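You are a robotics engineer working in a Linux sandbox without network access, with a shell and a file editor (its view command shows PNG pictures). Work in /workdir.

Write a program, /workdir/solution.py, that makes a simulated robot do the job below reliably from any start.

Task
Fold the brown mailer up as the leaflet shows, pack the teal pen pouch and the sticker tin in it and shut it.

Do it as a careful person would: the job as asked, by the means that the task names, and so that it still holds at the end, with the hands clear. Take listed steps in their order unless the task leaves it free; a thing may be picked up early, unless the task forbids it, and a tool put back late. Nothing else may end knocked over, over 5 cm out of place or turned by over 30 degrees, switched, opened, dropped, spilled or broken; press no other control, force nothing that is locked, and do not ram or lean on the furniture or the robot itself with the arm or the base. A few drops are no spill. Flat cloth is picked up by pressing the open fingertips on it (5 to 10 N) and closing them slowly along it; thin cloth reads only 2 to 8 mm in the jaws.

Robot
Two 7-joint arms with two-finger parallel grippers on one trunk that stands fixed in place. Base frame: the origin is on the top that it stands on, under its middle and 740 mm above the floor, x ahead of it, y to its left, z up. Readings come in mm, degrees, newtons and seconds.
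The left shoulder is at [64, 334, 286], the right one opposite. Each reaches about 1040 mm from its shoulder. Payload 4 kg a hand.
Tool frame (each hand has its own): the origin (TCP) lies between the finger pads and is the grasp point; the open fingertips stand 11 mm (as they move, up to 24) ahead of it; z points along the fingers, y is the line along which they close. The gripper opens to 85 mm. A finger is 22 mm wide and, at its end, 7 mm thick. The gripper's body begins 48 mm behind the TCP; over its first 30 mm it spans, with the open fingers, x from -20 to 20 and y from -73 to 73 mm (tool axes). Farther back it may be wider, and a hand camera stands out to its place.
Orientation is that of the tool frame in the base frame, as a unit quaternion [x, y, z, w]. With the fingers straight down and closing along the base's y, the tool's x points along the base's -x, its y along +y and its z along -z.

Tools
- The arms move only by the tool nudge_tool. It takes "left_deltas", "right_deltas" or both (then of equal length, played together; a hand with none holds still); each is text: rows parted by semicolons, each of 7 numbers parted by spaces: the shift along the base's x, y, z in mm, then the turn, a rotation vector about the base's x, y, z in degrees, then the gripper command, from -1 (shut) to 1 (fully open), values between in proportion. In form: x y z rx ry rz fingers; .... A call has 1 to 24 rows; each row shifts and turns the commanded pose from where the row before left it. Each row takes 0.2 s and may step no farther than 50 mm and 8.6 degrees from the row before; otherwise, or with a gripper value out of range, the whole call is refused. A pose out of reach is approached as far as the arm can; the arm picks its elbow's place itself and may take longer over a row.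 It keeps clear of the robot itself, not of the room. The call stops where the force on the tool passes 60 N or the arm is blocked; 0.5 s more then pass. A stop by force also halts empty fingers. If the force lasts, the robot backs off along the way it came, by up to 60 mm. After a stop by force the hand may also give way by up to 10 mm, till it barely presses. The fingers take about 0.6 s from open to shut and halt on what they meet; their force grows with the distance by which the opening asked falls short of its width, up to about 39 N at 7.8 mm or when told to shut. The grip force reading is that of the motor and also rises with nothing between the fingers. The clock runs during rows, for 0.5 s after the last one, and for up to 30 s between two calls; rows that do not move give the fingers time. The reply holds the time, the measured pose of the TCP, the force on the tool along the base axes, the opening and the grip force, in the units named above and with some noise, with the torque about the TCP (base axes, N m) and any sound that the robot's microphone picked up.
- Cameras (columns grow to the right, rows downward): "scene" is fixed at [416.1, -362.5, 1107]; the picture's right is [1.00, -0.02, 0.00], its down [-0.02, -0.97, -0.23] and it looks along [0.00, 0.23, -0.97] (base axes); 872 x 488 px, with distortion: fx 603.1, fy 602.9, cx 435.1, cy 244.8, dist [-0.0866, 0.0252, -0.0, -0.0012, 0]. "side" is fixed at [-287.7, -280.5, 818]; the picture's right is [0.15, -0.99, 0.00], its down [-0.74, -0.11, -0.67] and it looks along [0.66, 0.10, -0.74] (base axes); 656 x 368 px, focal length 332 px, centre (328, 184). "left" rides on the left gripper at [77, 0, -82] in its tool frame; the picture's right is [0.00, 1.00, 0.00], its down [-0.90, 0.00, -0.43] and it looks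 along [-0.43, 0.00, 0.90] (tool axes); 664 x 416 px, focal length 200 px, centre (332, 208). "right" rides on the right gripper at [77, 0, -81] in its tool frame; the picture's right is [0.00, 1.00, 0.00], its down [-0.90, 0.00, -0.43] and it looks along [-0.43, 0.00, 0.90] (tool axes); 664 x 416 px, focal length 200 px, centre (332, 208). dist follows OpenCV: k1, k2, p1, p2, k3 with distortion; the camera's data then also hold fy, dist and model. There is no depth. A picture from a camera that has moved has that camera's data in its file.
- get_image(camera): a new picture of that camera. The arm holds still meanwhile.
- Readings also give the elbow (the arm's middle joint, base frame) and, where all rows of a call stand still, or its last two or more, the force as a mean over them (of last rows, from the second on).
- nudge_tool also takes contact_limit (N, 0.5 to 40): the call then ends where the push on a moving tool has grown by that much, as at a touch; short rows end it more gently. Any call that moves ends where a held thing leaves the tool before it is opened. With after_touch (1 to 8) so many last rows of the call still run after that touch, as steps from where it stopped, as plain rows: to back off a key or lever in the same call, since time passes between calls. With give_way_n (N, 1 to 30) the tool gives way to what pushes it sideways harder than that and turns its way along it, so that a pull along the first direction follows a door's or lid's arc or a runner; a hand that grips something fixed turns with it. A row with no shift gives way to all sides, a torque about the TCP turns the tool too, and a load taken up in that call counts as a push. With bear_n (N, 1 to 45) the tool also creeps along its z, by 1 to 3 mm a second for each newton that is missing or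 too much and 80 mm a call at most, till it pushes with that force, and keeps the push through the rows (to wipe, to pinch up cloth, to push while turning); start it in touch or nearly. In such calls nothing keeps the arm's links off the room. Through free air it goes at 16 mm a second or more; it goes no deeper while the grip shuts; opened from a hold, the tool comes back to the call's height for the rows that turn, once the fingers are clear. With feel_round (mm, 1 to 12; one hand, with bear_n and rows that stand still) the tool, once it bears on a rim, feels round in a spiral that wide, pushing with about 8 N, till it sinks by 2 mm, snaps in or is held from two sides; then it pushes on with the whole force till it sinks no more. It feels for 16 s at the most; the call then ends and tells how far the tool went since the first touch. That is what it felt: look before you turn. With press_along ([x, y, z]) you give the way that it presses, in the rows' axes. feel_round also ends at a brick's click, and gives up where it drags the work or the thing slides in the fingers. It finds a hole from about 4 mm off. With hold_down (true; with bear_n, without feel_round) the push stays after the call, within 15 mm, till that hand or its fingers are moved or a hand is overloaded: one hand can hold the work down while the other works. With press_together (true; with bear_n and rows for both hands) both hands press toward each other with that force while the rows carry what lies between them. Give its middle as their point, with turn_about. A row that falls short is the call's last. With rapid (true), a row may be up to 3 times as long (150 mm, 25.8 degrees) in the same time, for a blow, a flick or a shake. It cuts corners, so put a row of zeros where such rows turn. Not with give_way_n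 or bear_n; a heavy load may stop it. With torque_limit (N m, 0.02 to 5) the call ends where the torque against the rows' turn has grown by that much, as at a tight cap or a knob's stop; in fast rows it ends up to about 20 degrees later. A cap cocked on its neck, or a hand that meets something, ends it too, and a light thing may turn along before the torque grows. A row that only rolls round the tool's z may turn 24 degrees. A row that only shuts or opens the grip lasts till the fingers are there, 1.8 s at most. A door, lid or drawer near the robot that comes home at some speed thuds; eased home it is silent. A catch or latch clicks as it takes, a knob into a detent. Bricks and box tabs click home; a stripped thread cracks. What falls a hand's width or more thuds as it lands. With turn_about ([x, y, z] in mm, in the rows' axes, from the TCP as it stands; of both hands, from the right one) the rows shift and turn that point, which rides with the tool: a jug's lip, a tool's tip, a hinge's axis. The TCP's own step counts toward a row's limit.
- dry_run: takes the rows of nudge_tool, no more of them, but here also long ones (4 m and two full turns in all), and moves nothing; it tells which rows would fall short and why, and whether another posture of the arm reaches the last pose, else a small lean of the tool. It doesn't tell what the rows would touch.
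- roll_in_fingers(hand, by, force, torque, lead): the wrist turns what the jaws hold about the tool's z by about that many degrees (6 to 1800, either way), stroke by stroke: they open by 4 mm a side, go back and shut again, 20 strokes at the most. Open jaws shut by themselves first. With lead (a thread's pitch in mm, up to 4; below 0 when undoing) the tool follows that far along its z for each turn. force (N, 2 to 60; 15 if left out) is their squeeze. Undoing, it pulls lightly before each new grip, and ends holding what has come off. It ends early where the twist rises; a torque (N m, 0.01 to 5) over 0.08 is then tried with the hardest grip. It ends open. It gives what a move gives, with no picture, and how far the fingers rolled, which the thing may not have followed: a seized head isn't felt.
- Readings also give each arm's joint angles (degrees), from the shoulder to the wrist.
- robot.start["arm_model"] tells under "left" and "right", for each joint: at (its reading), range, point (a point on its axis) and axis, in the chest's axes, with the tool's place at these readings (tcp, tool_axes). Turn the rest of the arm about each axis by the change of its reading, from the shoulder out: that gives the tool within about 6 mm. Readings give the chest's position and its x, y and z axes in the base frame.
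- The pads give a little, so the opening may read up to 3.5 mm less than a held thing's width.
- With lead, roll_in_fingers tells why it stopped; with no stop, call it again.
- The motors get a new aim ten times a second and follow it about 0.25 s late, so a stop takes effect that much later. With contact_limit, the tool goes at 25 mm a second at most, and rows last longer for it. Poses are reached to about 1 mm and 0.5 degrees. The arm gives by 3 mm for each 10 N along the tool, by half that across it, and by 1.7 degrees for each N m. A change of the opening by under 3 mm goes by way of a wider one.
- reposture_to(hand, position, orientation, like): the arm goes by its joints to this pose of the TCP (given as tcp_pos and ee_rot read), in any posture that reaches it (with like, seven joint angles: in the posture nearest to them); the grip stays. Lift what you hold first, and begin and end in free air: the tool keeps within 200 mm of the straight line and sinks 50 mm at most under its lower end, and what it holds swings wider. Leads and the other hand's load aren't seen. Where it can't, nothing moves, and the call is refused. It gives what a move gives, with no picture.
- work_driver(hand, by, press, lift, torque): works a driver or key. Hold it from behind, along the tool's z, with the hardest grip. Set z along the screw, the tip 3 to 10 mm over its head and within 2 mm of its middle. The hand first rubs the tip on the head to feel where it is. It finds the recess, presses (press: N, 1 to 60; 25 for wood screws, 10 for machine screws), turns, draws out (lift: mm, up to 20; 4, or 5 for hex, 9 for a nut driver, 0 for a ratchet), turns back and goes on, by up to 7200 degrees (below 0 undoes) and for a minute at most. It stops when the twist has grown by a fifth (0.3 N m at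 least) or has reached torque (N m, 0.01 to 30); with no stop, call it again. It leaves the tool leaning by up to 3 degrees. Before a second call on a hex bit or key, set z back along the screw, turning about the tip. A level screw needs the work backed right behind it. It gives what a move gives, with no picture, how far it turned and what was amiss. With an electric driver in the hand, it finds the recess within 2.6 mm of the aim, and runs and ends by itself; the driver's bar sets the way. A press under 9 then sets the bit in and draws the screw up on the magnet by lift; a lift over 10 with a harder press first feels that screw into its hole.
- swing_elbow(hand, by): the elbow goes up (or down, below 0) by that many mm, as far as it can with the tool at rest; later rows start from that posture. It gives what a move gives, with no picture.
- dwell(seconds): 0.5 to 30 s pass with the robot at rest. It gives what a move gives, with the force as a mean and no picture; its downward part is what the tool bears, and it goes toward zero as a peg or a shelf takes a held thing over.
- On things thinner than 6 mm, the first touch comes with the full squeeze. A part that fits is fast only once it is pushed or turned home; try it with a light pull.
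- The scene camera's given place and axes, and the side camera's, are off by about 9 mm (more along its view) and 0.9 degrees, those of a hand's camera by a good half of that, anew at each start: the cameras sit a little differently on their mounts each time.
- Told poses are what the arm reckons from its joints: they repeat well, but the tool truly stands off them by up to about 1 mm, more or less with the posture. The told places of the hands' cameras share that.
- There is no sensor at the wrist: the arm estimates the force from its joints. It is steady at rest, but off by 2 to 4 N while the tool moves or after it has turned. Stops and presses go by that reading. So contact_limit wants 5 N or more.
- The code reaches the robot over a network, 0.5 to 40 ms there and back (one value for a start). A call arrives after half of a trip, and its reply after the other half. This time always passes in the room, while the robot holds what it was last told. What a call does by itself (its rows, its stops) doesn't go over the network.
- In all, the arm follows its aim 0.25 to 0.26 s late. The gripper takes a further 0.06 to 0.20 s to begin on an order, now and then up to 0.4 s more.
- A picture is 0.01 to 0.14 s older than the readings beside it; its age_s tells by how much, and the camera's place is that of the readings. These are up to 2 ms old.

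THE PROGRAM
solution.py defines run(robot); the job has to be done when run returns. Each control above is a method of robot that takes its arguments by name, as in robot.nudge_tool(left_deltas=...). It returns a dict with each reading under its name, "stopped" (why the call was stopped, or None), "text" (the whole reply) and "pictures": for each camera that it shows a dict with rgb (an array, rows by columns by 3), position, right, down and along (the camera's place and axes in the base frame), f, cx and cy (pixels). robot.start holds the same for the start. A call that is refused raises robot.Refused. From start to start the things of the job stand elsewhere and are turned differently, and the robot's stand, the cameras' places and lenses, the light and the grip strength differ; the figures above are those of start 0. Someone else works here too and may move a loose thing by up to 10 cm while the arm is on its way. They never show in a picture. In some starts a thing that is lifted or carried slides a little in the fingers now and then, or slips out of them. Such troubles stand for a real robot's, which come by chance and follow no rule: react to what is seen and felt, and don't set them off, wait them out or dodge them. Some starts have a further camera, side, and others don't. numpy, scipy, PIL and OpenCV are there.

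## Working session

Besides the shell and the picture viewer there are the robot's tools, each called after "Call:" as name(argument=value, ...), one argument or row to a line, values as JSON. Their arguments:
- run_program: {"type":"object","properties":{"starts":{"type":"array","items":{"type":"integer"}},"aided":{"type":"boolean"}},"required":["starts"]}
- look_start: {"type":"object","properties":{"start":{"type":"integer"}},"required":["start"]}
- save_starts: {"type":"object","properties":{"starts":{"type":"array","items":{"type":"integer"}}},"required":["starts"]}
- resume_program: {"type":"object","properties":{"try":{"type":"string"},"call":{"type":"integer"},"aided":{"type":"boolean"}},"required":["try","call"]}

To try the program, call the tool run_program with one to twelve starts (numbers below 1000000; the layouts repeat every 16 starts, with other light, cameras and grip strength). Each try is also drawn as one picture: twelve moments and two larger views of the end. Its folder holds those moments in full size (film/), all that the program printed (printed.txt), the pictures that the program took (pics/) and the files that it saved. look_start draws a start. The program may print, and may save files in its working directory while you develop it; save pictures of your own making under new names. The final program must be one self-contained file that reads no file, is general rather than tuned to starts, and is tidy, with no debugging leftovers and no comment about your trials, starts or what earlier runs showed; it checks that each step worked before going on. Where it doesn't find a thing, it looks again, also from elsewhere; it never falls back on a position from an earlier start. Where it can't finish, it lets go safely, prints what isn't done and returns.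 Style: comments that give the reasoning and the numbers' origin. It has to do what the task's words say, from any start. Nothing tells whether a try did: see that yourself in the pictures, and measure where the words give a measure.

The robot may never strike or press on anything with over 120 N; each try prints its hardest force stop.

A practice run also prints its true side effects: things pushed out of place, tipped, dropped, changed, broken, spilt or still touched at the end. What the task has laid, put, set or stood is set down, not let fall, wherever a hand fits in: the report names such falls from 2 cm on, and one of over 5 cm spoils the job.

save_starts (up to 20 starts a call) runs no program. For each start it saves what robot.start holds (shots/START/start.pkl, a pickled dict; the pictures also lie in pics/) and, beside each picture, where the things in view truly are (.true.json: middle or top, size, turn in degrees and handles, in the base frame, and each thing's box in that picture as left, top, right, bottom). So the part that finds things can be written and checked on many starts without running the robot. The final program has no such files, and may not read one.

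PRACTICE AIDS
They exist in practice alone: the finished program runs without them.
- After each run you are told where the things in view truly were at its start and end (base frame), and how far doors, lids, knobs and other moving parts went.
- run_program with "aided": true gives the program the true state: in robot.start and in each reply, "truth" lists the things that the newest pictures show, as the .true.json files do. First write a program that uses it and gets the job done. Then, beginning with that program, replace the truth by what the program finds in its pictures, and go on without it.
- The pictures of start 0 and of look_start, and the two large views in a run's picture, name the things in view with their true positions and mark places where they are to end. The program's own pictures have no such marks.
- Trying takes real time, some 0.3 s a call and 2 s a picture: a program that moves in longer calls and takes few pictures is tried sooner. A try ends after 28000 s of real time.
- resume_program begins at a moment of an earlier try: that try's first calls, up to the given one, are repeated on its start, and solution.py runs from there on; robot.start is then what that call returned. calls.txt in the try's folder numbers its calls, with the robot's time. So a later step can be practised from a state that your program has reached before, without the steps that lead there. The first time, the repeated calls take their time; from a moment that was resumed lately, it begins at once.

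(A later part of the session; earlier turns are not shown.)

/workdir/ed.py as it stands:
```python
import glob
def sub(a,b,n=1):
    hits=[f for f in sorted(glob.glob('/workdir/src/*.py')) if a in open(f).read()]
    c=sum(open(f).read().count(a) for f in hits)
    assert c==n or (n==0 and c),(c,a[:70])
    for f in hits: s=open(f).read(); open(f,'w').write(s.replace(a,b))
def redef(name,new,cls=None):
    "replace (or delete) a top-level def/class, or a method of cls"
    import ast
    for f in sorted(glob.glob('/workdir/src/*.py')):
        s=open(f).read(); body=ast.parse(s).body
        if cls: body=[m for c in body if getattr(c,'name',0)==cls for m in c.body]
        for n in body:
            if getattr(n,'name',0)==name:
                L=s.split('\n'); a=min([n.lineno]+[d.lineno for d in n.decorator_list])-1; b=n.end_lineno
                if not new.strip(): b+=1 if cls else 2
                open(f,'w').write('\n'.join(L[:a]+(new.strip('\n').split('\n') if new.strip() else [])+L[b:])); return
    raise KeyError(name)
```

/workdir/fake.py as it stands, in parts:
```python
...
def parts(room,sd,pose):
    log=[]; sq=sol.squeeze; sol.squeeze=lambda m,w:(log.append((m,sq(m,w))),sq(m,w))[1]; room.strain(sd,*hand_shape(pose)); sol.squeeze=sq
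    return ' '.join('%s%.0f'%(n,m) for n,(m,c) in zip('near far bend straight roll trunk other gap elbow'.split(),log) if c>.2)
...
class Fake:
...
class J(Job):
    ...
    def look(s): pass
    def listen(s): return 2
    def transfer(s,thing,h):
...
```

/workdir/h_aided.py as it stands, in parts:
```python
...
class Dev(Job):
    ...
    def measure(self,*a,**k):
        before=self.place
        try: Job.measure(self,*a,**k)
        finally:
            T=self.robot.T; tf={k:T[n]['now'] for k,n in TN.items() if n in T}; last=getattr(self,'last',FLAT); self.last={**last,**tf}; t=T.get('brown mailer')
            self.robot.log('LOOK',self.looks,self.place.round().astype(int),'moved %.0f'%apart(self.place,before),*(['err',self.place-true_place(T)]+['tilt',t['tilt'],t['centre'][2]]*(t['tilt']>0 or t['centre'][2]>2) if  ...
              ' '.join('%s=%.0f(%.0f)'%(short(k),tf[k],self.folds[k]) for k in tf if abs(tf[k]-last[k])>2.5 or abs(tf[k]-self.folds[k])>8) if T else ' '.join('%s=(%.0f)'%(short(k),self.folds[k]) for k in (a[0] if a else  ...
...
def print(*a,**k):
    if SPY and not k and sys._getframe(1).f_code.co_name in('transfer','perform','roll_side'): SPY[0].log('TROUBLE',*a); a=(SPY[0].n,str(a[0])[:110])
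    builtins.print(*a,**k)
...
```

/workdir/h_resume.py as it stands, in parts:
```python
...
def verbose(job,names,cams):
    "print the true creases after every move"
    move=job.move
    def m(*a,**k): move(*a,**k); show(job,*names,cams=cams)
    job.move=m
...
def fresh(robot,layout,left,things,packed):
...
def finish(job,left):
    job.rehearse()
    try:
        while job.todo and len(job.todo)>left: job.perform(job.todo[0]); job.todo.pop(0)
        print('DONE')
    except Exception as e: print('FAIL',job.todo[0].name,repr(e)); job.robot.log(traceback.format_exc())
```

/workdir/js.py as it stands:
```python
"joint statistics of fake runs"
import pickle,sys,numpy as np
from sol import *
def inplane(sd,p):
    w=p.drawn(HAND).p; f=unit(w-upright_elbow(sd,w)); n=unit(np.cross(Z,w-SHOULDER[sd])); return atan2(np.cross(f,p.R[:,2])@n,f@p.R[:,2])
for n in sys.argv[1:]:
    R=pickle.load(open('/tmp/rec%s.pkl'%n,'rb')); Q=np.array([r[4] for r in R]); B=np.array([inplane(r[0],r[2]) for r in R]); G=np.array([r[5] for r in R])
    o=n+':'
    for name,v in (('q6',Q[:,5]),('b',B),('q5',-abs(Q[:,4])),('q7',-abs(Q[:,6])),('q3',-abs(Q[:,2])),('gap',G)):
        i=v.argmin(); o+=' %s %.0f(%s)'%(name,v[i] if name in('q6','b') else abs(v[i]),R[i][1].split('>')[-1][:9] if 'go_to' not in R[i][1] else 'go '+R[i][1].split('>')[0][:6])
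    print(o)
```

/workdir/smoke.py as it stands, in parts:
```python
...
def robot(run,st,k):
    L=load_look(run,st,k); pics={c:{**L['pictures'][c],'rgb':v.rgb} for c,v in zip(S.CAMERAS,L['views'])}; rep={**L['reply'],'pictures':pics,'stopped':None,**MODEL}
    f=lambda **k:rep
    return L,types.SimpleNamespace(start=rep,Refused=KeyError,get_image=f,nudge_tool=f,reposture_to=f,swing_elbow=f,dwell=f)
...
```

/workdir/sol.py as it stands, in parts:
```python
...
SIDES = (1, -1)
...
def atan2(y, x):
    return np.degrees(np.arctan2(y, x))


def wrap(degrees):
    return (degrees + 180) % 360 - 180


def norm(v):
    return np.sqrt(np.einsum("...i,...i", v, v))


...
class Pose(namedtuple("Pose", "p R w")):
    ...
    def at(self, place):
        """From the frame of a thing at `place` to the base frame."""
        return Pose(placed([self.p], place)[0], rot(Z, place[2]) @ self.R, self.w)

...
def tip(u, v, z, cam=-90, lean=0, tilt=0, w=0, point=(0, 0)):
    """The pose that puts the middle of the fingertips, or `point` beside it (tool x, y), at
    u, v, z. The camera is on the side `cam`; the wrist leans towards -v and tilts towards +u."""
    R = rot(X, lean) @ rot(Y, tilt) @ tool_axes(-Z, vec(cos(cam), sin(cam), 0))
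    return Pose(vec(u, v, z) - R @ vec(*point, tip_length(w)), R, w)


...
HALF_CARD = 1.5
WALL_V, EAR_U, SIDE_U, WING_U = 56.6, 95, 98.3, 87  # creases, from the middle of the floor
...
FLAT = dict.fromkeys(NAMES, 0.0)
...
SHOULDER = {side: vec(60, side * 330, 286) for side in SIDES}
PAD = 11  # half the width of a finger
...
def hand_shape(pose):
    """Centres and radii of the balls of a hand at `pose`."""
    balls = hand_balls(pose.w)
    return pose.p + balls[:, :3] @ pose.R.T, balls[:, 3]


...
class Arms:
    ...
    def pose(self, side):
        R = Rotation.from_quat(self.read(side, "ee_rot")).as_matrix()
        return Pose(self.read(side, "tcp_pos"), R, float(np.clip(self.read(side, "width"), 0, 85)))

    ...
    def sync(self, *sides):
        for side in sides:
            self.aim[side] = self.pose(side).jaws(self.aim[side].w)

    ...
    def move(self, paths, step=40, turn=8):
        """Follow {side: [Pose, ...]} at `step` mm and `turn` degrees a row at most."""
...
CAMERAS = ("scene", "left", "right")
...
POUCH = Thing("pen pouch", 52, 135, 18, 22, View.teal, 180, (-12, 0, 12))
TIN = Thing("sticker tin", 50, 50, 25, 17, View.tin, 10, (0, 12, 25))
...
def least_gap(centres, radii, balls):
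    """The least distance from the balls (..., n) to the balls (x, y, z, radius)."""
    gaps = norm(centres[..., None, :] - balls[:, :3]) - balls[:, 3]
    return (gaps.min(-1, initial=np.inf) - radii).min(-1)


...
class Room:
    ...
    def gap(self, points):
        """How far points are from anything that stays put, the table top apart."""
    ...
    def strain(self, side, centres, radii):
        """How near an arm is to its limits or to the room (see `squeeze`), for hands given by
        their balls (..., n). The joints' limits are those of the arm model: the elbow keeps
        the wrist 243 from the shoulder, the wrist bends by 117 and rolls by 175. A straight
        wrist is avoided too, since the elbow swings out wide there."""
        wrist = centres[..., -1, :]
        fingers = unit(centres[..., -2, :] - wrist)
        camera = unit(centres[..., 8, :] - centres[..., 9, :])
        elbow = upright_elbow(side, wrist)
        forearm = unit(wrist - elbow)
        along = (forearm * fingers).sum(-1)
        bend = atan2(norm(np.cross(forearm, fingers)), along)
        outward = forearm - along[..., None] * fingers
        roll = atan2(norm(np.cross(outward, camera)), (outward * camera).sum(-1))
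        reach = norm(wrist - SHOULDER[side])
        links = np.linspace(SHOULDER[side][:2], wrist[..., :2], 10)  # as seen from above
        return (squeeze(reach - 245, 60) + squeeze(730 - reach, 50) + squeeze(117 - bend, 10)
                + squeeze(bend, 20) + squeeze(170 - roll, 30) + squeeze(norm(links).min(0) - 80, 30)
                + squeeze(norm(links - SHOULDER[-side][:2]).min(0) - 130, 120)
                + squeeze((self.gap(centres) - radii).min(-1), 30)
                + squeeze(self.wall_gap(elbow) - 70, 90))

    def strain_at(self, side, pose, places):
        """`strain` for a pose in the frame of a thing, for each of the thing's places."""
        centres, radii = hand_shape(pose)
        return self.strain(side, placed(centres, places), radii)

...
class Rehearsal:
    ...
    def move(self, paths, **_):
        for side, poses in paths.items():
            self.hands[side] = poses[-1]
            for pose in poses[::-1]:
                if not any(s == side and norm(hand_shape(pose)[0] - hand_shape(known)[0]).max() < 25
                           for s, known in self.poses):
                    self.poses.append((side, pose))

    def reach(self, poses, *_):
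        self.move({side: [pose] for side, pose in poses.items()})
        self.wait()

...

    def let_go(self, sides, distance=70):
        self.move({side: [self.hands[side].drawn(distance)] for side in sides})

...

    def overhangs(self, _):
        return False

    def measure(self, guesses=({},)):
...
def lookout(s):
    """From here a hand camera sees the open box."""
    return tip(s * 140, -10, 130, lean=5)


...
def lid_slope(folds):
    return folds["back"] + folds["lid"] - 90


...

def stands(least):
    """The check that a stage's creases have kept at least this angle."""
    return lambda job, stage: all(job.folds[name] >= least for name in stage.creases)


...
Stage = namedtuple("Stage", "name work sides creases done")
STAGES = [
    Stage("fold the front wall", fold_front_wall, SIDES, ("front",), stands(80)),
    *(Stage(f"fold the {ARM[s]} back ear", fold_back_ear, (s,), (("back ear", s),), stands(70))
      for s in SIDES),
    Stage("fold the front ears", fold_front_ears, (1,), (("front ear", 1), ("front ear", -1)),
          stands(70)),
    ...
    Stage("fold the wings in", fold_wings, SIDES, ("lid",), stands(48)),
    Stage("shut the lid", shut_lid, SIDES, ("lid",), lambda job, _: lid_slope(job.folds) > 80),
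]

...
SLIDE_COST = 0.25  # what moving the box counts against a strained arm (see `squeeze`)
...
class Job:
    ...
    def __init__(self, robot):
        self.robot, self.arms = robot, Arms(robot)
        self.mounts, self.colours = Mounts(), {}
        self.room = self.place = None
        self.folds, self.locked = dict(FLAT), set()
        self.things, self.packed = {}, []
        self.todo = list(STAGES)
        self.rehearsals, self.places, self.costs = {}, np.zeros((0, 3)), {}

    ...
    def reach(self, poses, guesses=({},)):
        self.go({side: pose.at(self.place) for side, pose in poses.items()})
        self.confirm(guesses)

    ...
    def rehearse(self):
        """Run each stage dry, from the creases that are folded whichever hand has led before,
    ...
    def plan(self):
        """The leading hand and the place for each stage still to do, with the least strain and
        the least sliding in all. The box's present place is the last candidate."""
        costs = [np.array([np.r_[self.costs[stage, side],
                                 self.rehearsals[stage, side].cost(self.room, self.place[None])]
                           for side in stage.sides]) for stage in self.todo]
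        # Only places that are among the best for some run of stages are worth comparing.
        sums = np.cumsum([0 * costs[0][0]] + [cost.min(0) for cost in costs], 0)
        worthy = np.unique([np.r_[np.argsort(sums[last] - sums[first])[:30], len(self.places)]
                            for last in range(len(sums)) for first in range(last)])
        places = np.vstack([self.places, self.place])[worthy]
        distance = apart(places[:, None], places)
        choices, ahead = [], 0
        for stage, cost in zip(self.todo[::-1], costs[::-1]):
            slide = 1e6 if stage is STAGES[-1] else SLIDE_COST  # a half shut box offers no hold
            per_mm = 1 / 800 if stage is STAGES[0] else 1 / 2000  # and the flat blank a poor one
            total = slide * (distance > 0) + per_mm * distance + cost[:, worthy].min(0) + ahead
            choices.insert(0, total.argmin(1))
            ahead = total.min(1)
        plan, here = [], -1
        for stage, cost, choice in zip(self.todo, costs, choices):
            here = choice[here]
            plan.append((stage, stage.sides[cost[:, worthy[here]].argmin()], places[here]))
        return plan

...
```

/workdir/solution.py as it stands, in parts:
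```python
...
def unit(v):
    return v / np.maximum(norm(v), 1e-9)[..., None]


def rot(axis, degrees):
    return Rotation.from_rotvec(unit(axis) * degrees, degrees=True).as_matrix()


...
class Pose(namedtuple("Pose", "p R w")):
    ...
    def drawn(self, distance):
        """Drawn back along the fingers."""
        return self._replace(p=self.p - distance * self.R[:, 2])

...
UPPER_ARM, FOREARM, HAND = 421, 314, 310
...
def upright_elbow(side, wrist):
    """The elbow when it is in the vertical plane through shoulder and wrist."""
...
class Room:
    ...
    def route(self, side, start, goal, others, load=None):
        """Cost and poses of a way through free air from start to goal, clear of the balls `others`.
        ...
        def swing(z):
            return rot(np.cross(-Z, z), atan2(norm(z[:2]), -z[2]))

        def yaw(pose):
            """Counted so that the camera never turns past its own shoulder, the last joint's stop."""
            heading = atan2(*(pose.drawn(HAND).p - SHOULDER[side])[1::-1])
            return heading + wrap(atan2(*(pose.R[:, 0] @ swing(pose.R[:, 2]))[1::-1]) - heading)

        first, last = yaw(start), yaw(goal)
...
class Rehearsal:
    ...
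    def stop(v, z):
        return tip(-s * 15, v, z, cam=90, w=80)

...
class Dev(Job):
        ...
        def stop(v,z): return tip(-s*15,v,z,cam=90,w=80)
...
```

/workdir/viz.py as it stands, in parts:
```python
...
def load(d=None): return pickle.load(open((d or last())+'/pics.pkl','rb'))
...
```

```bash
cd /workdir && python3 - <<'E'
from ed import *
sub('''        the wrist 243 from the shoulder, the wrist bends by 117 and rolls by 175. A straight
        wrist is avoided too, since the elbow swings out wide there."""
        wrist = centres[..., -1, :]
''','''        the wrist 243 from the shoulder, the wrist bends by 117 and rolls by 175. A straight
        wrist is avoided too, since the elbow swings out wide there."""
        def turn(direction):
            """About the fingers, counted from the arm's plane as `route` turns the hand."""
            ahead = np.cross(fingers, np.cross(Z, wrist - SHOULDER[side]))
            return atan2((np.cross(fingers, ahead) * direction).sum(-1), (ahead * direction).sum(-1))

        wrist = centres[..., -1, :]
''')
sub('''        outward = forearm - along[..., None] * fingers
        roll = atan2(norm(np.cross(outward, camera)), (outward * camera).sum(-1))
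''','''        roll = abs(turn(camera) - wrap(2 * turn(forearm)) / 2)  # a sideways bend adds up to 90
''')
sub('''def stands(least):''','''def square_box(job, s):
    """The front and back walls may still lean out by 6 degrees, which leaves the lid a gap. The
    hands squeeze them upright with some 7 N, and the friction of the ears keeps them so."""
    def jaws(gap, z=50):
        v = WALL_V + HALF_CARD + gap
        return {s: [tip(0, -v, z, lean=25, w=80, point=(-PAD, 0))],  # clear of the other's camera
                -s: [tip(0, v, z, w=80, point=(PAD, 0))]}

    job.reach({side: pose for side, (pose,) in jaws(30, 110).items()})
    job.move(jaws(22))
    job.move(jaws(-5), step=3)
    job.square = abs(sum(map(job.held_back, SIDES)) - 2 * 5) < 5  # leaning walls add 10
    job.move(jaws(22), step=6)
    job.move(jaws(30, 110))
    job.reach({side: lookout(side) for side in SIDES})


def is_shut(job, _):
    return lid_slope(job.folds) > 80


def stands(least):''')
sub('''("lid",), lambda job, _: lid_slope(job.folds) > 80),
''','''("lid",), is_shut),
    Stage("press the box square", square_box, SIDES, ("lid",),
          lambda job, stage: job.square and is_shut(job, stage)),
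''')
sub('''            slide = 1e6 if stage is STAGES[-1] else SLIDE_COST  # a half shut box offers no hold''','''            slide = 1e6 if stage in STAGES[-2:] else SLIDE_COST  # a half shut box offers no hold''')
sub('''        self.folds, self.locked = dict(FLAT), set()
''','''        self.folds, self.locked, self.square = dict(FLAT), set(), False
''')
sub('''    def let_go(self, sides, distance=70):
        self.arms.sync(*sides)''','''    def held_back(self, side):
        """How far what a hand presses on keeps it from its aim."""
        return norm(self.arms.pose(side).p - self.arms.aim[side].p)

    def let_go(self, sides, distance=70):
        self.arms.sync(*sides)''')
sub('''    def overhangs(self, _):
        return False
''','''    def held_back(self, _):
        return 0

    def overhangs(self, _):
        return False
''')
E
./mk; time ./fk "718 0 1 2 3 4" "8 14 15 30 46 62"
```

```text
 718 T0.7 S S S S S T0.1 T0.0 STROUBLE could not press the box square 760 {travel 82, 'dev': (1.1,), slide 7, lock_side 2, go_to 4, 'strain perform>fold_wings': (1.7, 1, [364, -45, 156], 'gap-5'), fold_wings 2}
 0 S S T0.4 T0.0 T0.1 STROUBLE could not press the box square 674 {travel 47, 'dev': (1.1,)}
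 1 T0.2 S S S T0.0 T0.0TROUBLE could not press the box square 677 {travel 48, 'dev': (1.0,), sweep 6, bend_side 2, lock_side 3, go_to 4}
 2 T0.9 S S T0.0 S T0.0TROUBLE could not press the box square 662 {travel 45, 'dev': (1.1,), go_to 7, 'strain perform>prepare>slide': (1.1, -1, [148, -73, 22], 'gap-1')}
 3 S S T0.3 T0.1 T0.3TROUBLE could not press the box square 620 {travel 20, 'dev': (1.1,), lock_side 6, go_to 5}
 4 T0.8 S S S T0.0 T0.0TROUBLE could not press the box square 651 {travel 43, 'dev': (1.0,), lock_side 5}
 8 T1.3 REPOSTURE 1 T1.0 T0.5 S S S S T0.0 T0.0 STROUBLE could not press the box square 740 {travel 29, 'dev': (1.0,), go_to 7, 'gap transfer>transfer>put': (-30.0,), 'gap make_way>travel>go_to': (-23.0,), 'ROLL reach>travel>go_to': (17.0, 1, [76, 46, 167])}
 14 T0.7 S S S S T0.1 T0.0 STROUBLE could not press the box square 749 {travel 72, 'dev': (1.1,), slide 7, sweep 6, lock_side 3, go_to 15, 'strain perform>fold_wings>pinch': (0.7, -1, [237, -288, 160], 'near8'), 'strain perform>fold_wings': (1.1, 1, [355, -58, 137], 'gap-1')}
 15 T0.3 T0.8 T0.3 S S T0.0 T0.0TROUBLE could not press the box square 673 {travel 48, 'dev': (0.9,)}
 30 T0.7 S S S S T0.1 T0.0 STROUBLE could not press the box square 729 {travel 67, 'dev': (1.1,), slide 7, sweep 4, lock_side 2, go_to 3, 'strain perform>fold_wings': (1.2, 1, [364, -45, 156], 'gap-2'), fold_wings 1}
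 46 T0.6 S T0.0 S S T0.1 T0.0 STROUBLE could not press the box square 720 {go_to 5, 'dev': (1.1,), travel 30, sweep 4, lock_side 2, 'WALL reach>travel>go_to': (95.0, -1, 119), 'strain perform>fold_wings>pinch': (0.9, -1, [231, -291, 160], 'near3'), fold_wings 1, 'strain perform>fold_wings': (0.7, -1, [234, -290, 160], 'near9'), 'strain perform>fold_wings>let_go': (0.9, 1, [358, -78, 118], 'bend1')}
 62 T0.6 S T0.0 S S T0.1 T0.0 STROUBLE could not press the box square 794 {go_to 17, 'dev': (1.1,), travel 77, sweep 7, lock_side 3, fold_wings 3, 'strain perform>fold_wings': (0.9, 1, [359, -53, 137], 'gap1')}
real	6m50.060s
user	11m31.053s
sys	0m12.609s
```

```bash
cd /workdir && sed -i 's/    def listen(s): return 2/    def listen(s): return 2\n    def held_back(s,_): return 5/' fake.py; grep -A1 "== 8" /tmp/f2 | cut -c1-400; grep -A1 "== 15" /tmp/f2 | cut -c1-300; python3 - <<'E'
import pickle,sys,numpy as np
sys.argv=['x']
from js import *
R=pickle.load(open('/tmp/rec8.pkl','rb'))
for r in R[0:150:4]: print(r[0],r[1][-22:],r[2].p.astype(int),r[2].R[:,2].round(2),'cam%.0f'%atan2(*r[2].R[1::-1,0]),r[4].astype(int),'%.0f %.0f'%(inplane(r[0],r[2]),r[5]))
E
grep -h TRANSFER runs/060_start408/log.txt runs/052_start216/log.txt
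```

```text
== 8  T pouch 1.3 1 y49 lean-45 [ 155 -310    9] [ 255 -330  300] REPOSTURE 1  T pouch 1.0 -1 y-5 lean15 [ 255 -330  480] [ 290 -470    0]  T r tin 0.5 1 y-10 lean30 [214 342  62] [255 580  90]  S 12 [264 -40  70]  S 11 [288  80  90]  S 9 [240  30  42]  S 7 [288 140  90]  T pouch 0.0 -1 y-4 lean12 [ 290 -470    0] [286 140 180]  T r tin 0.0 1 y0 lean0 [255 580  90] [286 140  90]  S 3 [288   0  90]

== 15  T r tin 0.3 1 y-5 lean15 [270 236  99] [255 300  90]  T pouch 0.8 1 y14 lean-45 [ 186 -298   10] [ 325 -505    0]  T r tin 0.3 1 y-5 lean15 [255 300 440] [325 510  30]  S 12 [348   0  90]  S 6 [288  40  80]  T pouch 0.0 -1 y0 lean0 [ 325 -505    0] [286  40 170]  T r tin 0.0 1 y0 lean0 [325 5

-1 make_way>travel>go_to [ 380 -260  400] [ 0.  0. -1.] cam0 [  0   2 -13  87   0  90 -12] 91 579
-1 make_way>travel>go_to [ 384 -251  341] [ 0.  0. -1.] cam7 [  0   3 -14  96   0  79  -7] 80 590
-1 make_way>travel>go_to [ 388 -242  282] [ 0.  0. -1.] cam15 [  0   6 -15 104   2  69  -2] 69 614
1 pick>travel>go_to [381 256 383] [ 0.01 -0.04 -1.  ] cam-4 [ -1   1 -12  90  -1  86  -6] 87 368
1 pick>travel>go_to [380 227 317] [ 0.03 -0.21 -0.98] cam-22 [ -4   1 -11 104 -11  70  18] 71 368
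1 pick>travel>go_to [348 146 250] [ 0.06 -0.38 -0.92] cam-38 [ -2   2 -16 120 -26  51  41] 48 368
1 pick>travel>go_to [308  59 208] [ 0.08 -0.48 -0.87] cam-48 [  5   6 -25 130 -40  31  54] 25 372
1 pick>travel>go_to [265 -27 174] [ 0.09 -0.56 -0.83] cam-57 [  9  17 -43 134 -60   6  70] 3 388
1 pick>travel>go_to [ 215 -126  141] [ 0.1  -0.62 -0.78] cam-67 [ 22  39 -60 132 -54 -27  65] -15 465
1 pick>travel>go_to [ 161 -234  108] [ 0.11 -0.68 -0.72] cam-78 [ 42  52 -55 122 -48 -41  66] -23 589
1 transfer>transfer>pick [ 147 -261   99] [ 0.11 -0.7  -0.71] cam-81 [ 81  39   0 119  -2 -23   1] -24 610
1 transfer>transfer>pick [ 147 -261   43] [ 0.11 -0.7  -0.71] cam-81 [ 81  47  -1 119  -1 -32   1] -33 618
1 transfer>transfer>pick [ 147 -261   24] [ 0.11 -0.7  -0.71] cam-81 [ 81  50  -1 119  -1 -35   1] -35 620
1 put>travel>go_to [ 147 -261   39] [ 0.11 -0.7  -0.71] cam-81 [ 92  48  14 120  11 -34 -18] -33 557
1 put>travel>go_to [ 209 -229   40] [-0.07 -0.65 -0.75] cam-99 [ 66  46   3 116  50 -30 -21] -20 653
1 put>travel>go_to [ 257 -222   42] [-0.27 -0.57 -0.77] cam-116 [ 52  49   0 102 100 -35 -47] 7 627
1 put>travel>go_to [ 284 -251   43] [-0.46 -0.47 -0.75] cam-132 [ 52  58   5  79 121 -56 -56] 38 655
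1 put>travel>go_to [ 297 -305   44] [-0.61 -0.35 -0.71] cam-150 [ 52  72   5  46 129 -77 -61] 71 689
1 transfer>transfer>put [ 297 -305   24] [-0.61 -0.35 -0.71] cam-150 [ 52  74   4  45 129 -76 -60] 69 692
1 transfer>transfer>put [ 297 -305   74] [-0.61 -0.35 -0.71] cam-150 [ 52  69   5  46 129 -79 -63] 73 685
1 transfer>transfer>put [ 297 -305  119] [-0.61 -0.35 -0.71] cam-150 [ 52  66   5  45 130 -82 -66] 77 677
-1 make_way>travel>go_to [ 388 -242  359] [ 0.  0. -1.] cam15 [  0   4 -15  92   1  83  -1] 83 594
-1 make_way>travel>go_to [ 388 -359  359] [ 0.  0. -1.] cam-5 [-10   2  -5  94   0  83   0] 83 581
-1 make_way>travel>go_to [ 388 -417  334] [ 0.  0. -1.] cam-15 [-15   4   0  96   0  78   0] 79 593
1 reach>travel>go_to [ 297 -305  119] [-0.61 -0.35 -0.71] cam-150 [ 52  66   5  45 130 -82 -66] 77 677
1 reach>travel>go_to [ 309 -240  175] [-0.52 -0.3  -0.8 ] cam-126 [ 54  53  12  58 133 -82 -84] 77 647
1 reach>travel>go_to [ 320 -176  231] [-0.41 -0.24 -0.88] cam-106 [  58   42   20   66  139  -85 -103] 79 615
1 reach>travel>go_to [ 331 -111  286] [-0.28 -0.16 -0.94] cam-89 [  63   33   29   70  146  -88 -123] 83 581
1 reach>travel>go_to [342 -47 342] [-0.15 -0.09 -0.98] cam-70 [  69   25   37   71  155  -91 -143] 88 545
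1 reach>travel>go_to [354  16 398] [-0.03 -0.02 -1.  ] cam-50 [  75   18   45   71  164  -95 -162] 94 507
1 reach>travel>go_to [356  33 412] [-0. -0. -1.] cam-45 [47 14  3 70  0 95  0] 95 449
1 reach>travel>go_to [344  70 322] [-0. -0. -1.] cam-24 [ 47  10   6  91  -1  77 -17] 78 427
1 reach>travel>go_to [327 120 203] [-0. -0. -1.] cam5 [ 47  11  10 114  -2  54 -39] 54 433
1 reach>travel>go_to [314 158 113] [-0. -0. -1.] cam26 [ 45  18  14 128  -8  34 -50] 34 466
-1 reach>travel>go_to [ 373 -386  272] [ 0.  0. -1.] cam-18 [-13   4  -2 109   0  66  -7] 66 591
-1 reach>travel>go_to [ 315 -261  230] [ 0.02  0.01 -1.  ] cam-30 [  0  -1 -14 122   0  56 -43] 56 555
-1 reach>travel>go_to [ 257 -136  189] [ 0.04  0.02 -1.  ] cam-43 [ 16   4 -29 126   4  46 -92] 46 598
-1 reach>travel>go_to [199 -12 147] [ 0.06  0.03 -1.  ] cam-55 [  45   19  -29  120   18   41 -141] 39 664
TRANSFER pouch 1.4 1 y40 lean-15 [ 154 -305    8] [ 255 -330  300]
TRANSFER pouch 1.2 1 y5 lean-15 [ 254 -331  297] [255 580 210]
TRANSFER r tin 0.6 1 y-10 lean30 [214 344  60] [150 615  60]
TRANSFER pouch 0.0 1 y0 lean0 [255 580  29] [287 139 180]
TRANSFER r tin 0.0 1 y0 lean0 [152 616  33] [283 133  91]
TRANSFER r tin 0.0 1 y0 lean0 [201 603  20] [283 133  91]
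TRANSFER pouch 1.6 1 y40 lean-15 [ 156 -308    9] [ 255 -330  300]
TRANSFER r tin 0.4 1 y-10 lean30 [214 343  60] [255 580  60]
TRANSFER pouch 0.7 -1 y-45 lean30 [ 175 -359    9] [ 290 -295  180]
TRANSFER pouch 0.2 1 y0 lean0 [ 289 -292   -1] [287 138 180]
TRANSFER r tin 0.0 1 y0 lean0 [255 580  10] [286 139  90]
```

```bash
cd /workdir && python3 - <<'E'
from ed import *
sub('''        def turn(direction):
            """About the fingers, counted from the arm's plane as `route` turns the hand."""
            ahead = np.cross(fingers, np.cross(Z, wrist - SHOULDER[side]))
            return atan2((np.cross(fingers, ahead) * direction).sum(-1), (ahead * direction).sum(-1))

''','')
sub('''        roll = abs(turn(camera) - wrap(2 * turn(forearm)) / 2)  # a sideways bend adds up to 90
''','''        outward = forearm - along[..., None] * fingers
        roll = atan2(norm(np.cross(outward, camera)), (outward * camera).sum(-1))
''')
sub('''            """Counted so that the camera never turns past its own shoulder, the last joint's stop."""
            heading = atan2(*(pose.drawn(HAND).p - SHOULDER[side])[1::-1])
            return heading + wrap(atan2(*(pose.R[:, 0] @ swing(pose.R[:, 2]))[1::-1]) - heading)
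''','''            """Counted so that the camera never turns past the last joint's stop. That lies towards
            the shoulder, unless the wrist is bent to the side."""
            wrist, leaning = pose.drawn(HAND).p, swing(pose.R[:, 2])
            heading = atan2(*(wrist - SHOULDER[side])[1::-1])
            ahead, aside, _ = unit(wrist - upright_elbow(side, wrist)) @ leaning @ rot(Z, heading)
            heading += atan2(aside, abs(ahead) + 0.1)  # the elbow takes up the first few degrees
            return heading + wrap(atan2(*(pose.R[:, 0] @ leaning)[1::-1]) - heading)
''')
E
./mk; diff <(cat final_077.txt) solution.py; time ./fk "718 0 8 15" "14 30 46 62"; python3 js.py 718 0 8 15 14 30 46 62
```

```text
1075,1077c1075,1081
<             """Counted so that the camera never turns past its own shoulder, the last joint's stop."""
<             heading = atan2(*(pose.drawn(HAND).p - SHOULDER[side])[1::-1])
<             return heading + wrap(atan2(*(pose.R[:, 0] @ swing(pose.R[:, 2]))[1::-1]) - heading)
---
>             """Counted so that the camera never turns past the last joint's stop. That lies towards
>             the shoulder, unless the wrist is bent to the side."""
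>             wrist, leaning = pose.drawn(HAND).p, swing(pose.R[:, 2])
>             heading = atan2(*(wrist - SHOULDER[side])[1::-1])
>             ahead, aside, _ = unit(wrist - upright_elbow(side, wrist)) @ leaning @ rot(Z, heading)
>             heading += atan2(aside, abs(ahead) + 0.1)  # the elbow takes up the first few degrees
>             return heading + wrap(atan2(*(pose.R[:, 0] @ leaning)[1::-1]) - heading)
1169a1174,1176
>     def held_back(self, _):
>         return 0
> 
1500a1508,1528
> def square_box(job, s):
>     """The front and back walls may still lean out by 6 degrees, which leaves the lid a gap. The
>     hands squeeze them upright with some 7 N, and the friction of the ears keeps them so."""
>     def jaws(gap, z=50):
>         v = WALL_V + HALF_CARD + gap
>         return {s: [tip(0, -v, z, lean=25, w=80, point=(-PAD, 0))],  # clear of the other's camera
>                 -s: [tip(0, v, z, w=80, point=(PAD, 0))]}
> 
>     job.reach({side: pose for side, (pose,) in jaws(30, 110).items()})
>     job.move(jaws(22))
>     job.move(jaws(-5), step=3)
>     job.square = abs(sum(map(job.held_back, SIDES)) - 2 * 5) < 5  # leaning walls add 10
>     job.move(jaws(22), step=6)
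>     job.move(jaws(30, 110))
>     job.reach({side: lookout(side) for side in SIDES})
> 
> 
> def is_shut(job, _):
>     return lid_slope(job.folds) > 80
> 
> 
1521c1549,1551
<     Stage("shut the lid", shut_lid, SIDES, ("lid",), lambda job, _: lid_slope(job.folds) > 80),
---
>     Stage("shut the lid", shut_lid, SIDES, ("lid",), is_shut),
>     Stage("press the box square", square_box, SIDES, ("lid",),
>           lambda job, stage: job.square and is_shut(job, stage)),
1585c1615
<         self.folds, self.locked = dict(FLAT), set()
---
>         self.folds, self.locked, self.square = dict(FLAT), set(), False
1802a1833,1836
>     def held_back(self, side):
>         """How far what a hand presses on keeps it from its aim."""
>         return norm(self.arms.pose(side).p - self.arms.aim[side].p)
> 
2044c2078
<             slide = 1e6 if stage is STAGES[-1] else SLIDE_COST  # a half shut box offers no hold
---
>             slide = 1e6 if stage in STAGES[-2:] else SLIDE_COST  # a half shut box offers no hold

 718 T0.7 S S S S S T0.1 T0.0 S 654 {travel 46, 'dev': (1.0,), slide 6, lock_side 2, go_to 4, 'strain perform>fold_wings': (1.7, 1, [364, -45, 156], 'gap-5'), fold_wings 2}
 0 S S T0.4 T0.1 S T0.1 585 {travel 32, 'dev': (1.0,)}
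 8 T1.7 T1.0 T0.5 S S S S T0.0 T0.0 S 675 {'strain pick>travel>go_to': (2.1, 1, [147, -265, 100], 'straight7 roll-6'), 'strain transfer>transfer>pick': (2.1, 1, [147, -265, 100], 'straight7 roll-6'), 'strain put>travel>go_to': (2.1, 1, [152, -216, 42], 'roll-8'), travel 15, 'dev': (0.9,), go_to 16}
 15 T0.3 T1.1 T0.3 S S T0.0 T0.0 584 {travel 18, 'dev': (0.9,), go_to 4}
 14 T0.7 S S S S T0.1 T0.0 S 686 {travel 72, 'dev': (1.1,), slide 7, sweep 6, lock_side 3, go_to 15, 'strain perform>fold_wings>pinch': (0.7, -1, [237, -288, 160], 'near8'), 'strain perform>fold_wings': (1.1, 1, [355, -58, 137], 'gap-1')}
 30 T0.7 S S S S T0.1 T0.0 S 666 {travel 67, 'dev': (1.1,), slide 7, sweep 4, lock_side 2, go_to 3, 'strain perform>fold_wings': (1.2, 1, [364, -45, 156], 'gap-2'), fold_wings 1}
 46 T0.6 S T0.0 S S T0.1 T0.0 S 657 {go_to 5, 'dev': (1.1,), travel 30, sweep 4, lock_side 2, 'WALL reach>travel>go_to': (95.0, -1, 119), 'strain perform>fold_wings>pinch': (0.9, -1, [231, -291, 160], 'near3'), fold_wings 1, 'strain perform>fold_wings': (0.7, -1, [234, -290, 160], 'near9'), 'strain perform>fold_wings>let_go': (0.9, 1, [358, -78, 118], 'bend1')}
 62 T0.6 S T0.0 S S T0.1 T0.0 S 731 {go_to 17, 'dev': (1.1,), travel 77, sweep 7, lock_side 3, fold_wings 3, 'strain perform>fold_wings': (0.9, 1, [359, -53, 137], 'gap1')}
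718: q6 4(lock_side) b 2(lock_side) q5 66(slide) q7 155(go reach) q3 57(go pick) gap 107(fold_wing)
0: q6 12(lock_side) b 9(lock_side) q5 49(bend_side) q7 149(go reach) q3 62(go reach) gap 112(go reach)
8: q6 -15(go put) b -10(go put) q5 60(pick) q7 173(press) q3 58(go pick) gap 196(pick)
15: q6 12(sweep) b 12(sweep) q5 47(sweep) q7 159(press) q3 49(go make_w) gap 209(lock_side)
14: q6 9(press) b 8(lock_side) q5 52(sweep) q7 159(pinch) q3 68(go pick) gap 111(fold_wing)
30: q6 9(press) b 8(lock_side) q5 47(sweep) q7 152(go reach) q3 60(go pick) gap 108(fold_wing)
46: q6 -2(lock_side) b -3(lock_side) q5 52(go put) q7 153(bend_side) q3 66(go reach) gap 95(go reach)
62: q6 -2(lock_side) b -3(lock_side) q5 59(sweep) q7 150(go reach) q3 67(go put) gap 101(go reach)
real	4m34.608s
user	8m4.507s
sys	0m10.679s
```

```bash
cd /workdir && cat > q2.py <<'E'
import sys; ns=list(map(int,sys.argv[1:])); sys.argv=sys.argv[:1]
from fake import *
for n in ns:
    i=n%16; rng=np.random.default_rng(n); R=pickle.load(open('rooms2.pkl','rb')); r=R[i][0]
    if n>15: r.edges=[(o,l+rng.uniform(-4,4),w) for o,l,w in r.edges]; r.leaflet=r.leaflet+rng.uniform(-1,1,3)*(8,8,2)
    f=Fake(); j=f.job=J(f); j.room=r; j.rehearse()
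    C=[np.min([j.costs[st,s] for s in st.sides],0) for st in STAGES[-3:]]
    for k in ((C[0]+C[1]).argmin(),sum(C).argmin()):
        p=j.places[k]; print(n,p,['%.2f'%c[k] for c in C],[(s,sd,pose.p.astype(int).tolist(),parts(r,sd,pose.at(p))) for s in SIDES for sd,pose in j.rehearsals[STAGES[-1],s].poses if r.strain_at(sd,pose,p)>.25][:5])
E
python3 q2.py 14 30 0 > /tmp/a & python3 q2.py 46 15 1; wait; cat /tmp/a
```

```text
46 [ 292. -180.   95.] ['0.56', '0.07', '1.49'] [(1, -1, [0, 99, 122], 'near-2'), (1, -1, [0, 91, 62], 'near-27'), (1, -1, [0, 64, 62], 'near-7')]
46 [ 288. -165.   90.] ['0.94', '0.06', '0.06'] [(1, -1, [0, 99, 122], 'near11'), (1, -1, [0, 91, 62], 'near-14'), (1, -1, [0, 64, 62], 'near3')]
15 [300.   0.  90.] ['0.00', '0.00', '0.00'] []
15 [300.   0.  90.] ['0.00', '0.00', '0.00'] []
1 [ 312. -120.  100.] ['0.02', '0.00', '0.23'] []
1 [300. -80. 100.] ['0.03', '0.00', '0.00'] []
14 [ 292. -175.   95.] ['0.47', '0.07', '1.16'] [(1, -1, [0, 99, 122], 'near1'), (1, -1, [0, 91, 62], 'near-23'), (1, -1, [0, 64, 62], 'near-4')]
14 [ 288.  -160.    92.5] ['0.73', '0.05', '0.13'] [(1, -1, [0, 99, 122], 'near11'), (1, -1, [0, 91, 62], 'near-13'), (1, -1, [0, 64, 62], 'near5')]
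30 [ 300. -175.   95.] ['0.34', '0.06', '1.37'] [(1, -1, [0, 99, 122], 'near6'), (1, -1, [0, 91, 62], 'near-18'), (1, -1, [0, 64, 62], 'near2')]
30 [ 296.  -160.    92.5] ['0.60', '0.05', '0.18'] [(1, -1, [0, 99, 122], 'near15'), (1, -1, [0, 91, 62], 'near-8'), (1, -1, [0, 64, 62], 'near10')]
0 [ 312. -120.  100.] ['0.02', '0.00', '0.23'] []
0 [300. -80. 100.] ['0.04', '0.00', '0.00'] []
```

```bash
cd /workdir && python3 - <<'E'
from ed import *
redef('square_box','''
def square_box(job, s):
    """The front and back walls may still lean out by 6 degrees, which leaves the lid a gap. The
    hands squeeze them upright with some 7 N, and the friction of the ears keeps them so."""
    def vice(gap, z=52):
        """The hand in front leans away from the other one's camera."""
        v = WALL_V + HALF_CARD + gap
        return {s: [tip(0, -v, z, lean=30, w=80, point=(-PAD, 0))],
                -s: [tip(0, v + 1, z, lean=5, w=80, point=(PAD, 0))]}

    job.reach({side: pose for side, (pose,) in vice(16, 100).items()})
    job.move(vice(16))
    job.move(vice(-5), step=3)
    job.square = abs(sum(map(job.held_back, SIDES)) - 2 * 5) < 5  # leaning walls add 10 mm
    job.move(vice(16), step=6)
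    job.move(vice(16, 100))
    job.reach({side: lookout(side) for side in SIDES})
''')
E
./mk; python3 - <<'E'
from sol import *
for lf in (25,30,35):
    a=hand_shape(tip(0,-53,52,lean=lf,w=80,point=(-PAD,0))); b=hand_shape(tip(0,54,52,lean=5,w=80,point=(PAD,0))); print(lf,least_gap(*a,np.column_stack(b)))
E
python3 q2.py 14 30 0 > /tmp/a & python3 q2.py 46 15 1; wait; cat /tmp/a
```

```text
25 -0.2077512861488202
30 9.358892413260222
35 18.85159176774937
46 [ 292. -180.   95.] ['0.56', '0.07', '1.09'] [(1, -1, [0, 84, 113], 'near20'), (1, -1, [0, 84, 65], 'near-2')]
46 [ 288. -160.   90.] ['0.95', '0.05', '0.05'] [(1, -1, [0, 84, 65], 'near11')]
15 [300.   0.  90.] ['0.00', '0.00', '0.00'] []
15 [300.   0.  90.] ['0.00', '0.00', '0.00'] []
1 [ 312. -120.  100.] ['0.02', '0.00', '0.01'] []
1 [ 312. -120.  100.] ['0.02', '0.00', '0.01'] []
14 [ 292. -175.   95.] ['0.47', '0.07', '0.94'] [(1, -1, [0, 84, 65], 'near1')]
14 [ 296.  -165.    92.5] ['0.60', '0.06', '0.29'] [(1, -1, [0, 84, 65], 'near12')]
30 [ 300. -175.   95.] ['0.34', '0.06', '0.69'] [(1, -1, [0, 84, 65], 'near7')]
30 [ 296.  -160.    92.5] ['0.60', '0.05', '0.19'] [(1, -1, [0, 84, 65], 'near15')]
0 [ 312. -120.  100.] ['0.02', '0.00', '0.01'] []
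0 [ 312. -120.  100.] ['0.02', '0.00', '0.01'] []
```

```bash
cd /workdir && python3 - <<'E'
from ed import *
sub('''        """The hand in front leans away from the other one's camera."""
        v = WALL_V + HALF_CARD + gap
        return {s: [tip(0, -v, z, lean=30, w=80, point=(-PAD, 0))],
                -s: [tip(0, v + 1, z, lean=5, w=80, point=(PAD, 0))]}
''','''        """The hand behind keeps away from its shoulder, the one in front from the other's camera."""
        v = WALL_V + HALF_CARD + gap
        return {s: [tip(s * 10, -v, z, lean=30, w=80, point=(-PAD, 0))],
                -s: [tip(s * 35, v + 1, z, lean=5, w=80, point=(PAD, 0))]}
''')
E
./mk; python3 q2.py 14 30 0 2 6 > /tmp/a & python3 q2.py 46 15 1 7 8; wait; cat /tmp/a
cat > z2.py <<'E'
def run(robot):
    robot.start.setdefault('arm_model',pickle.load(open('/workdir/shots/0/start.pkl','rb'))['arm_model'])
    job=fresh(robot,704%16,1,{},[POUCH,TIN]); N=['front','back','lid','tuck']
    job.folds.update(lid=92,tuck=86); job.folds.update({('wing',s):89 for s in SIDES}); job.measure(); job.measure()
    verbose(job,N,CAMERAS); hb=job.held_back
    def h(s): print('held',s,hb(s)); return hb(s)
    job.held_back=h
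    finish(job,0)
    square_box(job,-1); print(job.square)
E
./mk h_aided.py h_resume.py z2.py
```

```text
46 [ 292. -180.   95.] ['0.56', '0.07', '0.33'] [(1, -1, [35, 84, 65], 'near19')]
46 [ 292.  -170.    92.5] ['0.65', '0.06', '0.15'] []
15 [300.   0.  90.] ['0.00', '0.00', '0.00'] []
15 [300.   0.  90.] ['0.00', '0.00', '0.00'] []
1 [ 312. -120.  100.] ['0.02', '0.00', '0.00'] []
1 [ 312. -120.  100.] ['0.02', '0.00', '0.00'] []
7 [288.   0.  90.] ['0.02', '0.00', '0.00'] []
7 [288.   0.  90.] ['0.02', '0.00', '0.00'] []
8 [288.   0.  90.] ['0.02', '0.00', '0.00'] []
8 [288.   0.  90.] ['0.02', '0.00', '0.00'] []
14 [ 292. -175.   95.] ['0.47', '0.07', '0.26'] [(1, -1, [35, 84, 65], 'near22')]
14 [ 296.  -170.    92.5] ['0.52', '0.06', '0.12'] []
30 [ 300. -175.   95.] ['0.34', '0.06', '0.16'] []
30 [ 304. -175.   95.] ['0.34', '0.06', '0.13'] []
0 [ 312. -120.  100.] ['0.02', '0.00', '0.00'] []
0 [ 312. -120.  100.] ['0.02', '0.00', '0.00'] []
2 [312. 120.  80.] ['0.02', '0.00', '0.00'] []
2 [312. 120.  80.] ['0.02', '0.00', '0.00'] []
6 [288.   0.  90.] ['0.02', '0.00', '0.00'] []
6 [288.   0.  90.] ['0.02', '0.00', '0.00'] []
```

Call:
resume_program(
  try="077_start704",
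  call=444,
  aided=true,
)

```text
start 704: the program ran to its end; ended at 824 s after 64 calls; force stops 0; side effects: none; picture: runs/082_start704/film.png
truly, at the start (base frame, mm): brown mailer middle [431.0, -230.0, 2.0], turned -29.0 degrees; teal pen pouch middle [18.0, -120.0, 11.0], turned 90.0 degrees; brown mailer inside top [433.0, -227.0, 3.0], turned -29.0 degrees; sticker tin middle [822.0, -46.0, 9.0], turned 119.0 degrees; mailer leaflet middle [440.0, 177.0, 133.0], turned -12.0 degrees; brown mailer left lid wing middle [420.0, -24.0, 2.0], turned to 0.0 degrees (shut 90.0, open 0.0); brown mailer right front ear middle [493.0, -365.0, 2.0], turned to -0.0 degrees (shut 90.0, open 0.0); brown mailer left back ear middle [369.0, -96.0, 2.0], turned to 0.0 degrees (shut 90.0, open 0.0); brown mailer front wall middle [388.0, -307.0, 2.0], turned to 0.0 degrees (shut 90.0, open 0.0); brown mailer right outer wall middle [544.0, -294.0, 2.0], turned to -0.0 degrees (shut 90.0, open 0.0); brown mailer right wall top middle [575.0, -311.0, 2.0], turned to 0.0 degrees (shut 90.0, open 0.0); brown mailer lid middle [516.0, -78.0, 2.0], turned to -0.0 degrees (shut 90.0, open 0.0); brown mailer right inner wall middle [604.0, -328.0, 2.0], turned to 0.0 degrees (shut 90.0, open 0.0); brown mailer tuck flap middle [557.0, -6.0, 2.0], turned to -0.0 degrees (shut 90.0, open 0.0); brown mailer left wall top middle [287.0, -150.0, 2.0], turned to 0.0 degrees (shut 90.0, open 0.0); brown mailer left inner wall middle [257.0, -133.0, 2.0], turned to 0.0 degrees (shut 90.0, open 0.0)
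truly, at the end (base frame, mm): brown mailer middle [339.0, -158.0, 2.0], turned 100.0 degrees; brown mailer left wall top middle [356.0, -252.0, 65.0], turned to 90.8 degrees (shut 90.0, open 0.0); brown mailer right wall top middle [322.0, -64.0, 65.0], turned to 89.0 degrees (shut 90.0, open 0.0); brown mailer left lid wing middle [353.0, -244.0, 42.0], turned to 88.9 degrees (shut 90.0, open 0.0); brown mailer right lid wing middle [322.0, -72.0, 42.0], turned to 88.9 degrees (shut 90.0, open 0.0); brown mailer left outer wall middle [356.0, -255.0, 33.0], turned to 89.6 degrees (shut 90.0, open 0.0); brown mailer right outer wall middle [321.0, -61.0, 33.0], turned to 89.6 degrees (shut 90.0, open 0.0); brown mailer left inner wall middle [355.0, -248.0, 33.0], turned to 88.5 degrees (shut 90.0, open 0.0); brown mailer right inner wall middle [323.0, -68.0, 34.0], turned to 90.4 degrees (shut 90.0, open 0.0); brown mailer lid middle [336.0, -158.0, 65.0], turned to 90.1 degrees (shut 90.0, open 0.0); brown mailer tuck flap middle [391.0, -149.0, 38.0], turned to 89.5 degrees (shut 90.0, open 0.0); brown mailer front wall middle [394.0, -148.0, 33.0], turned to 91.2 degrees (shut 90.0, open 0.0); brown mailer back wall middle [283.0, -168.0, 33.0], turned to 89.1 degrees (shut 90.0, open 0.0); mailer leaflet middle [440.0, 177.0, 133.0], turned -12.0 degrees
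truly, parts that move: brown mailer left lid wing turns from 90 (shut) to 0 (open) degrees: 0 at the start, 0 to 88.9 on the way, 88.9 at the end; brown mailer right front ear turns from 90 (shut) to 0 (open) degrees: -0 at the start, -0 to 89.4 on the way, 89.4 at the end; brown mailer left back ear turns from 90 (shut) to 0 (open) degrees: 0 at the start, 0 to 89.5 on the way, 89.5 at the end; brown mailer front wall turns from 90 (shut) to 0 (open) degrees: 0 at the start, 0 to 91.2 on the way, 91.2 at the end; brown mailer right outer wall turns from 90 (shut) to 0 (open) degrees: -0 at the start, -0 to 89.6 on the way, 89.6 at the end; brown mailer right wall top turns from 90 (shut) to 0 (open) degrees: 0 at the start, 0 to 89.1 on the way, 89 at the end; brown mailer lid turns from 90 (shut) to 0 (open) degrees: -0 at the start, -0 to 95 on the way, 90.1 at the end; brown mailer right inner wall turns from 90 (shut) to 0 (open) degrees: 0 at the start, 0 to 90.4 on the way, 90.4 at the end
18  front=84 back=84 lid=95 tuck=83 l*[10 -84 47] F[-3 -2 -1] w80 r*[35 86 53] F[-6 4 -4] w80
22  front=91 back=89 lid=90 tuck=90 l*[10 -69 48] F[-5 -7 -1] w80 r*[35 69 54] F[-4 12 -3] w81
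held 1 5.965465360975537
held -1 3.436650559980069
26  front=91 back=89 lid=90 tuck=90 l*[10 -85 47] F[-3 0 -1] w80 r*[35 87 53] F[-5 4 -4] w80
30  front=91 back=89 lid=90 tuck=90 l*[10 -85 94] F[-4 -3 -1] w80 r*[36 86 101] F[-5 5 -6] w80
DONE
47  front=91 back=89 lid=90 tuck=90 l*[-34 86 52] F[-6 1 -2] w80 r*[-9 -85 47] F[-6 5 -4] w81
51  front=91 back=89 lid=90 tuck=90 l*[-35 71 53] F[-3 8 0] w80 r*[-9 -67 47] F[-6 -4 -6] w81
held 1 5.587720186007786
held -1 4.153111684704196
55  front=91 back=89 lid=90 tuck=90 l*[-35 86 53] F[-5 -0 -3] w80 r*[-9 -84 47] F[-5 5 -5] w81
59  front=91 back=89 lid=90 tuck=90 l*[-35 85 101] F[-5 1 -3] w80 r*[-9 -84 95] F[-5 5 -6] w81
True
```

```bash
cd /workdir
./mk && tail -12 solution.py && (./fk "718 0 1 2 3 4 5 6" "7 9 10 11 12 13 14 15" > /tmp/fk_new.txt 2>&1; cat /tmp/fk_new.txt)
```

```text
            self.perform(self.todo[0])
            self.todo.pop(0)


def run(robot):
    job = Job(robot)
    try:
        job.work()
    except (Trouble, robot.Refused) as trouble:
        print(f"Stopped: {trouble}. Not done: {', '.join(stage.name for stage in job.todo)}.")
        with suppress(robot.Refused):
            job.release()

 718 T0.7 S S S S S T0.1 T0.0 S 663 {travel 53, 'dev': (1.1,), slide 6, lock_side 2, go_to 4, fold_wings 3, 'strain perform>fold_wings': (1.5, 1, [367, -52, 156], 'gap-4')}
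 0 S S T0.4 T0.1 T0.1 S 578 {travel 31, 'dev': (1.0,)}
 1 T0.2 S S S T0.0 T0.0 616 {travel 53, 'dev': (1.1,), sweep 6, bend_side 2, lock_side 3}
 2 T0.9 S S T0.0 S T0.0 595 {travel 44, 'dev': (1.1,), go_to 7, 'strain perform>prepare>slide': (1.1, -1, [148, -73, 22], 'gap-1')}
 3 T0.3 S S T0.0 T0.3 580 {travel 33, 'dev': (1.1,), lock_side 6}
 4 T0.8 S S S T0.0 T0.0 588 {travel 43, 'dev': (1.0,), lock_side 5}
 5 T0.5 S S T0.0 T0.1 563 {travel 27, 'dev': (1.1,), go_to 9}
 6 T1.1 S S S S T0.3 T0.2 T0.0 S 677 {travel 45, 'dev': (0.9,), go_to 20}
 7 S S T0.4 S S T0.5 T0.1 T0.0 S 655 {travel 42, 'dev': (0.9,)}
 9 T0.7 S S S S T0.0 T0.0 638 {travel 52, 'dev': (1.1,), go_to 11}
 10 S T0.4 T0.0 T0.1 S 552 {travel 21, 'dev': (0.9,), go_to 4}
 11 S S S T0.4 T0.1 591 {travel 46, 'dev': (1.1,), sweep 5, bend_side 2, lock_side 3}
 12 T0.3 S S T0.6 T0.0 546 {travel 16, 'dev': (0.9,), go_to 5}
 13 T0.3 S S S T0.0 T0.0 612 {travel 56, 'dev': (1.1,), sweep 5, bend_side 2, lock_side 3}
 14 T0.7 S S S S T0.1 T0.0 S 689 {travel 74, 'dev': (1.1,), slide 7, sweep 6, lock_side 3, go_to 15, 'strain perform>fold_wings': (1.2, 1, [364, -55, 156], 'gap-2')}
 15 T1.4 T0.4 S S T0.0 T0.0 579 {travel 29, 'dev': (1.0,), 'strain pick>travel>go_to': (1.3, 1, [178, -253, 100], 'straight7 roll0'), 'strain transfer>transfer>pick': (1.3, 1, [178, -253, 100], 'straight7 roll0')}
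```

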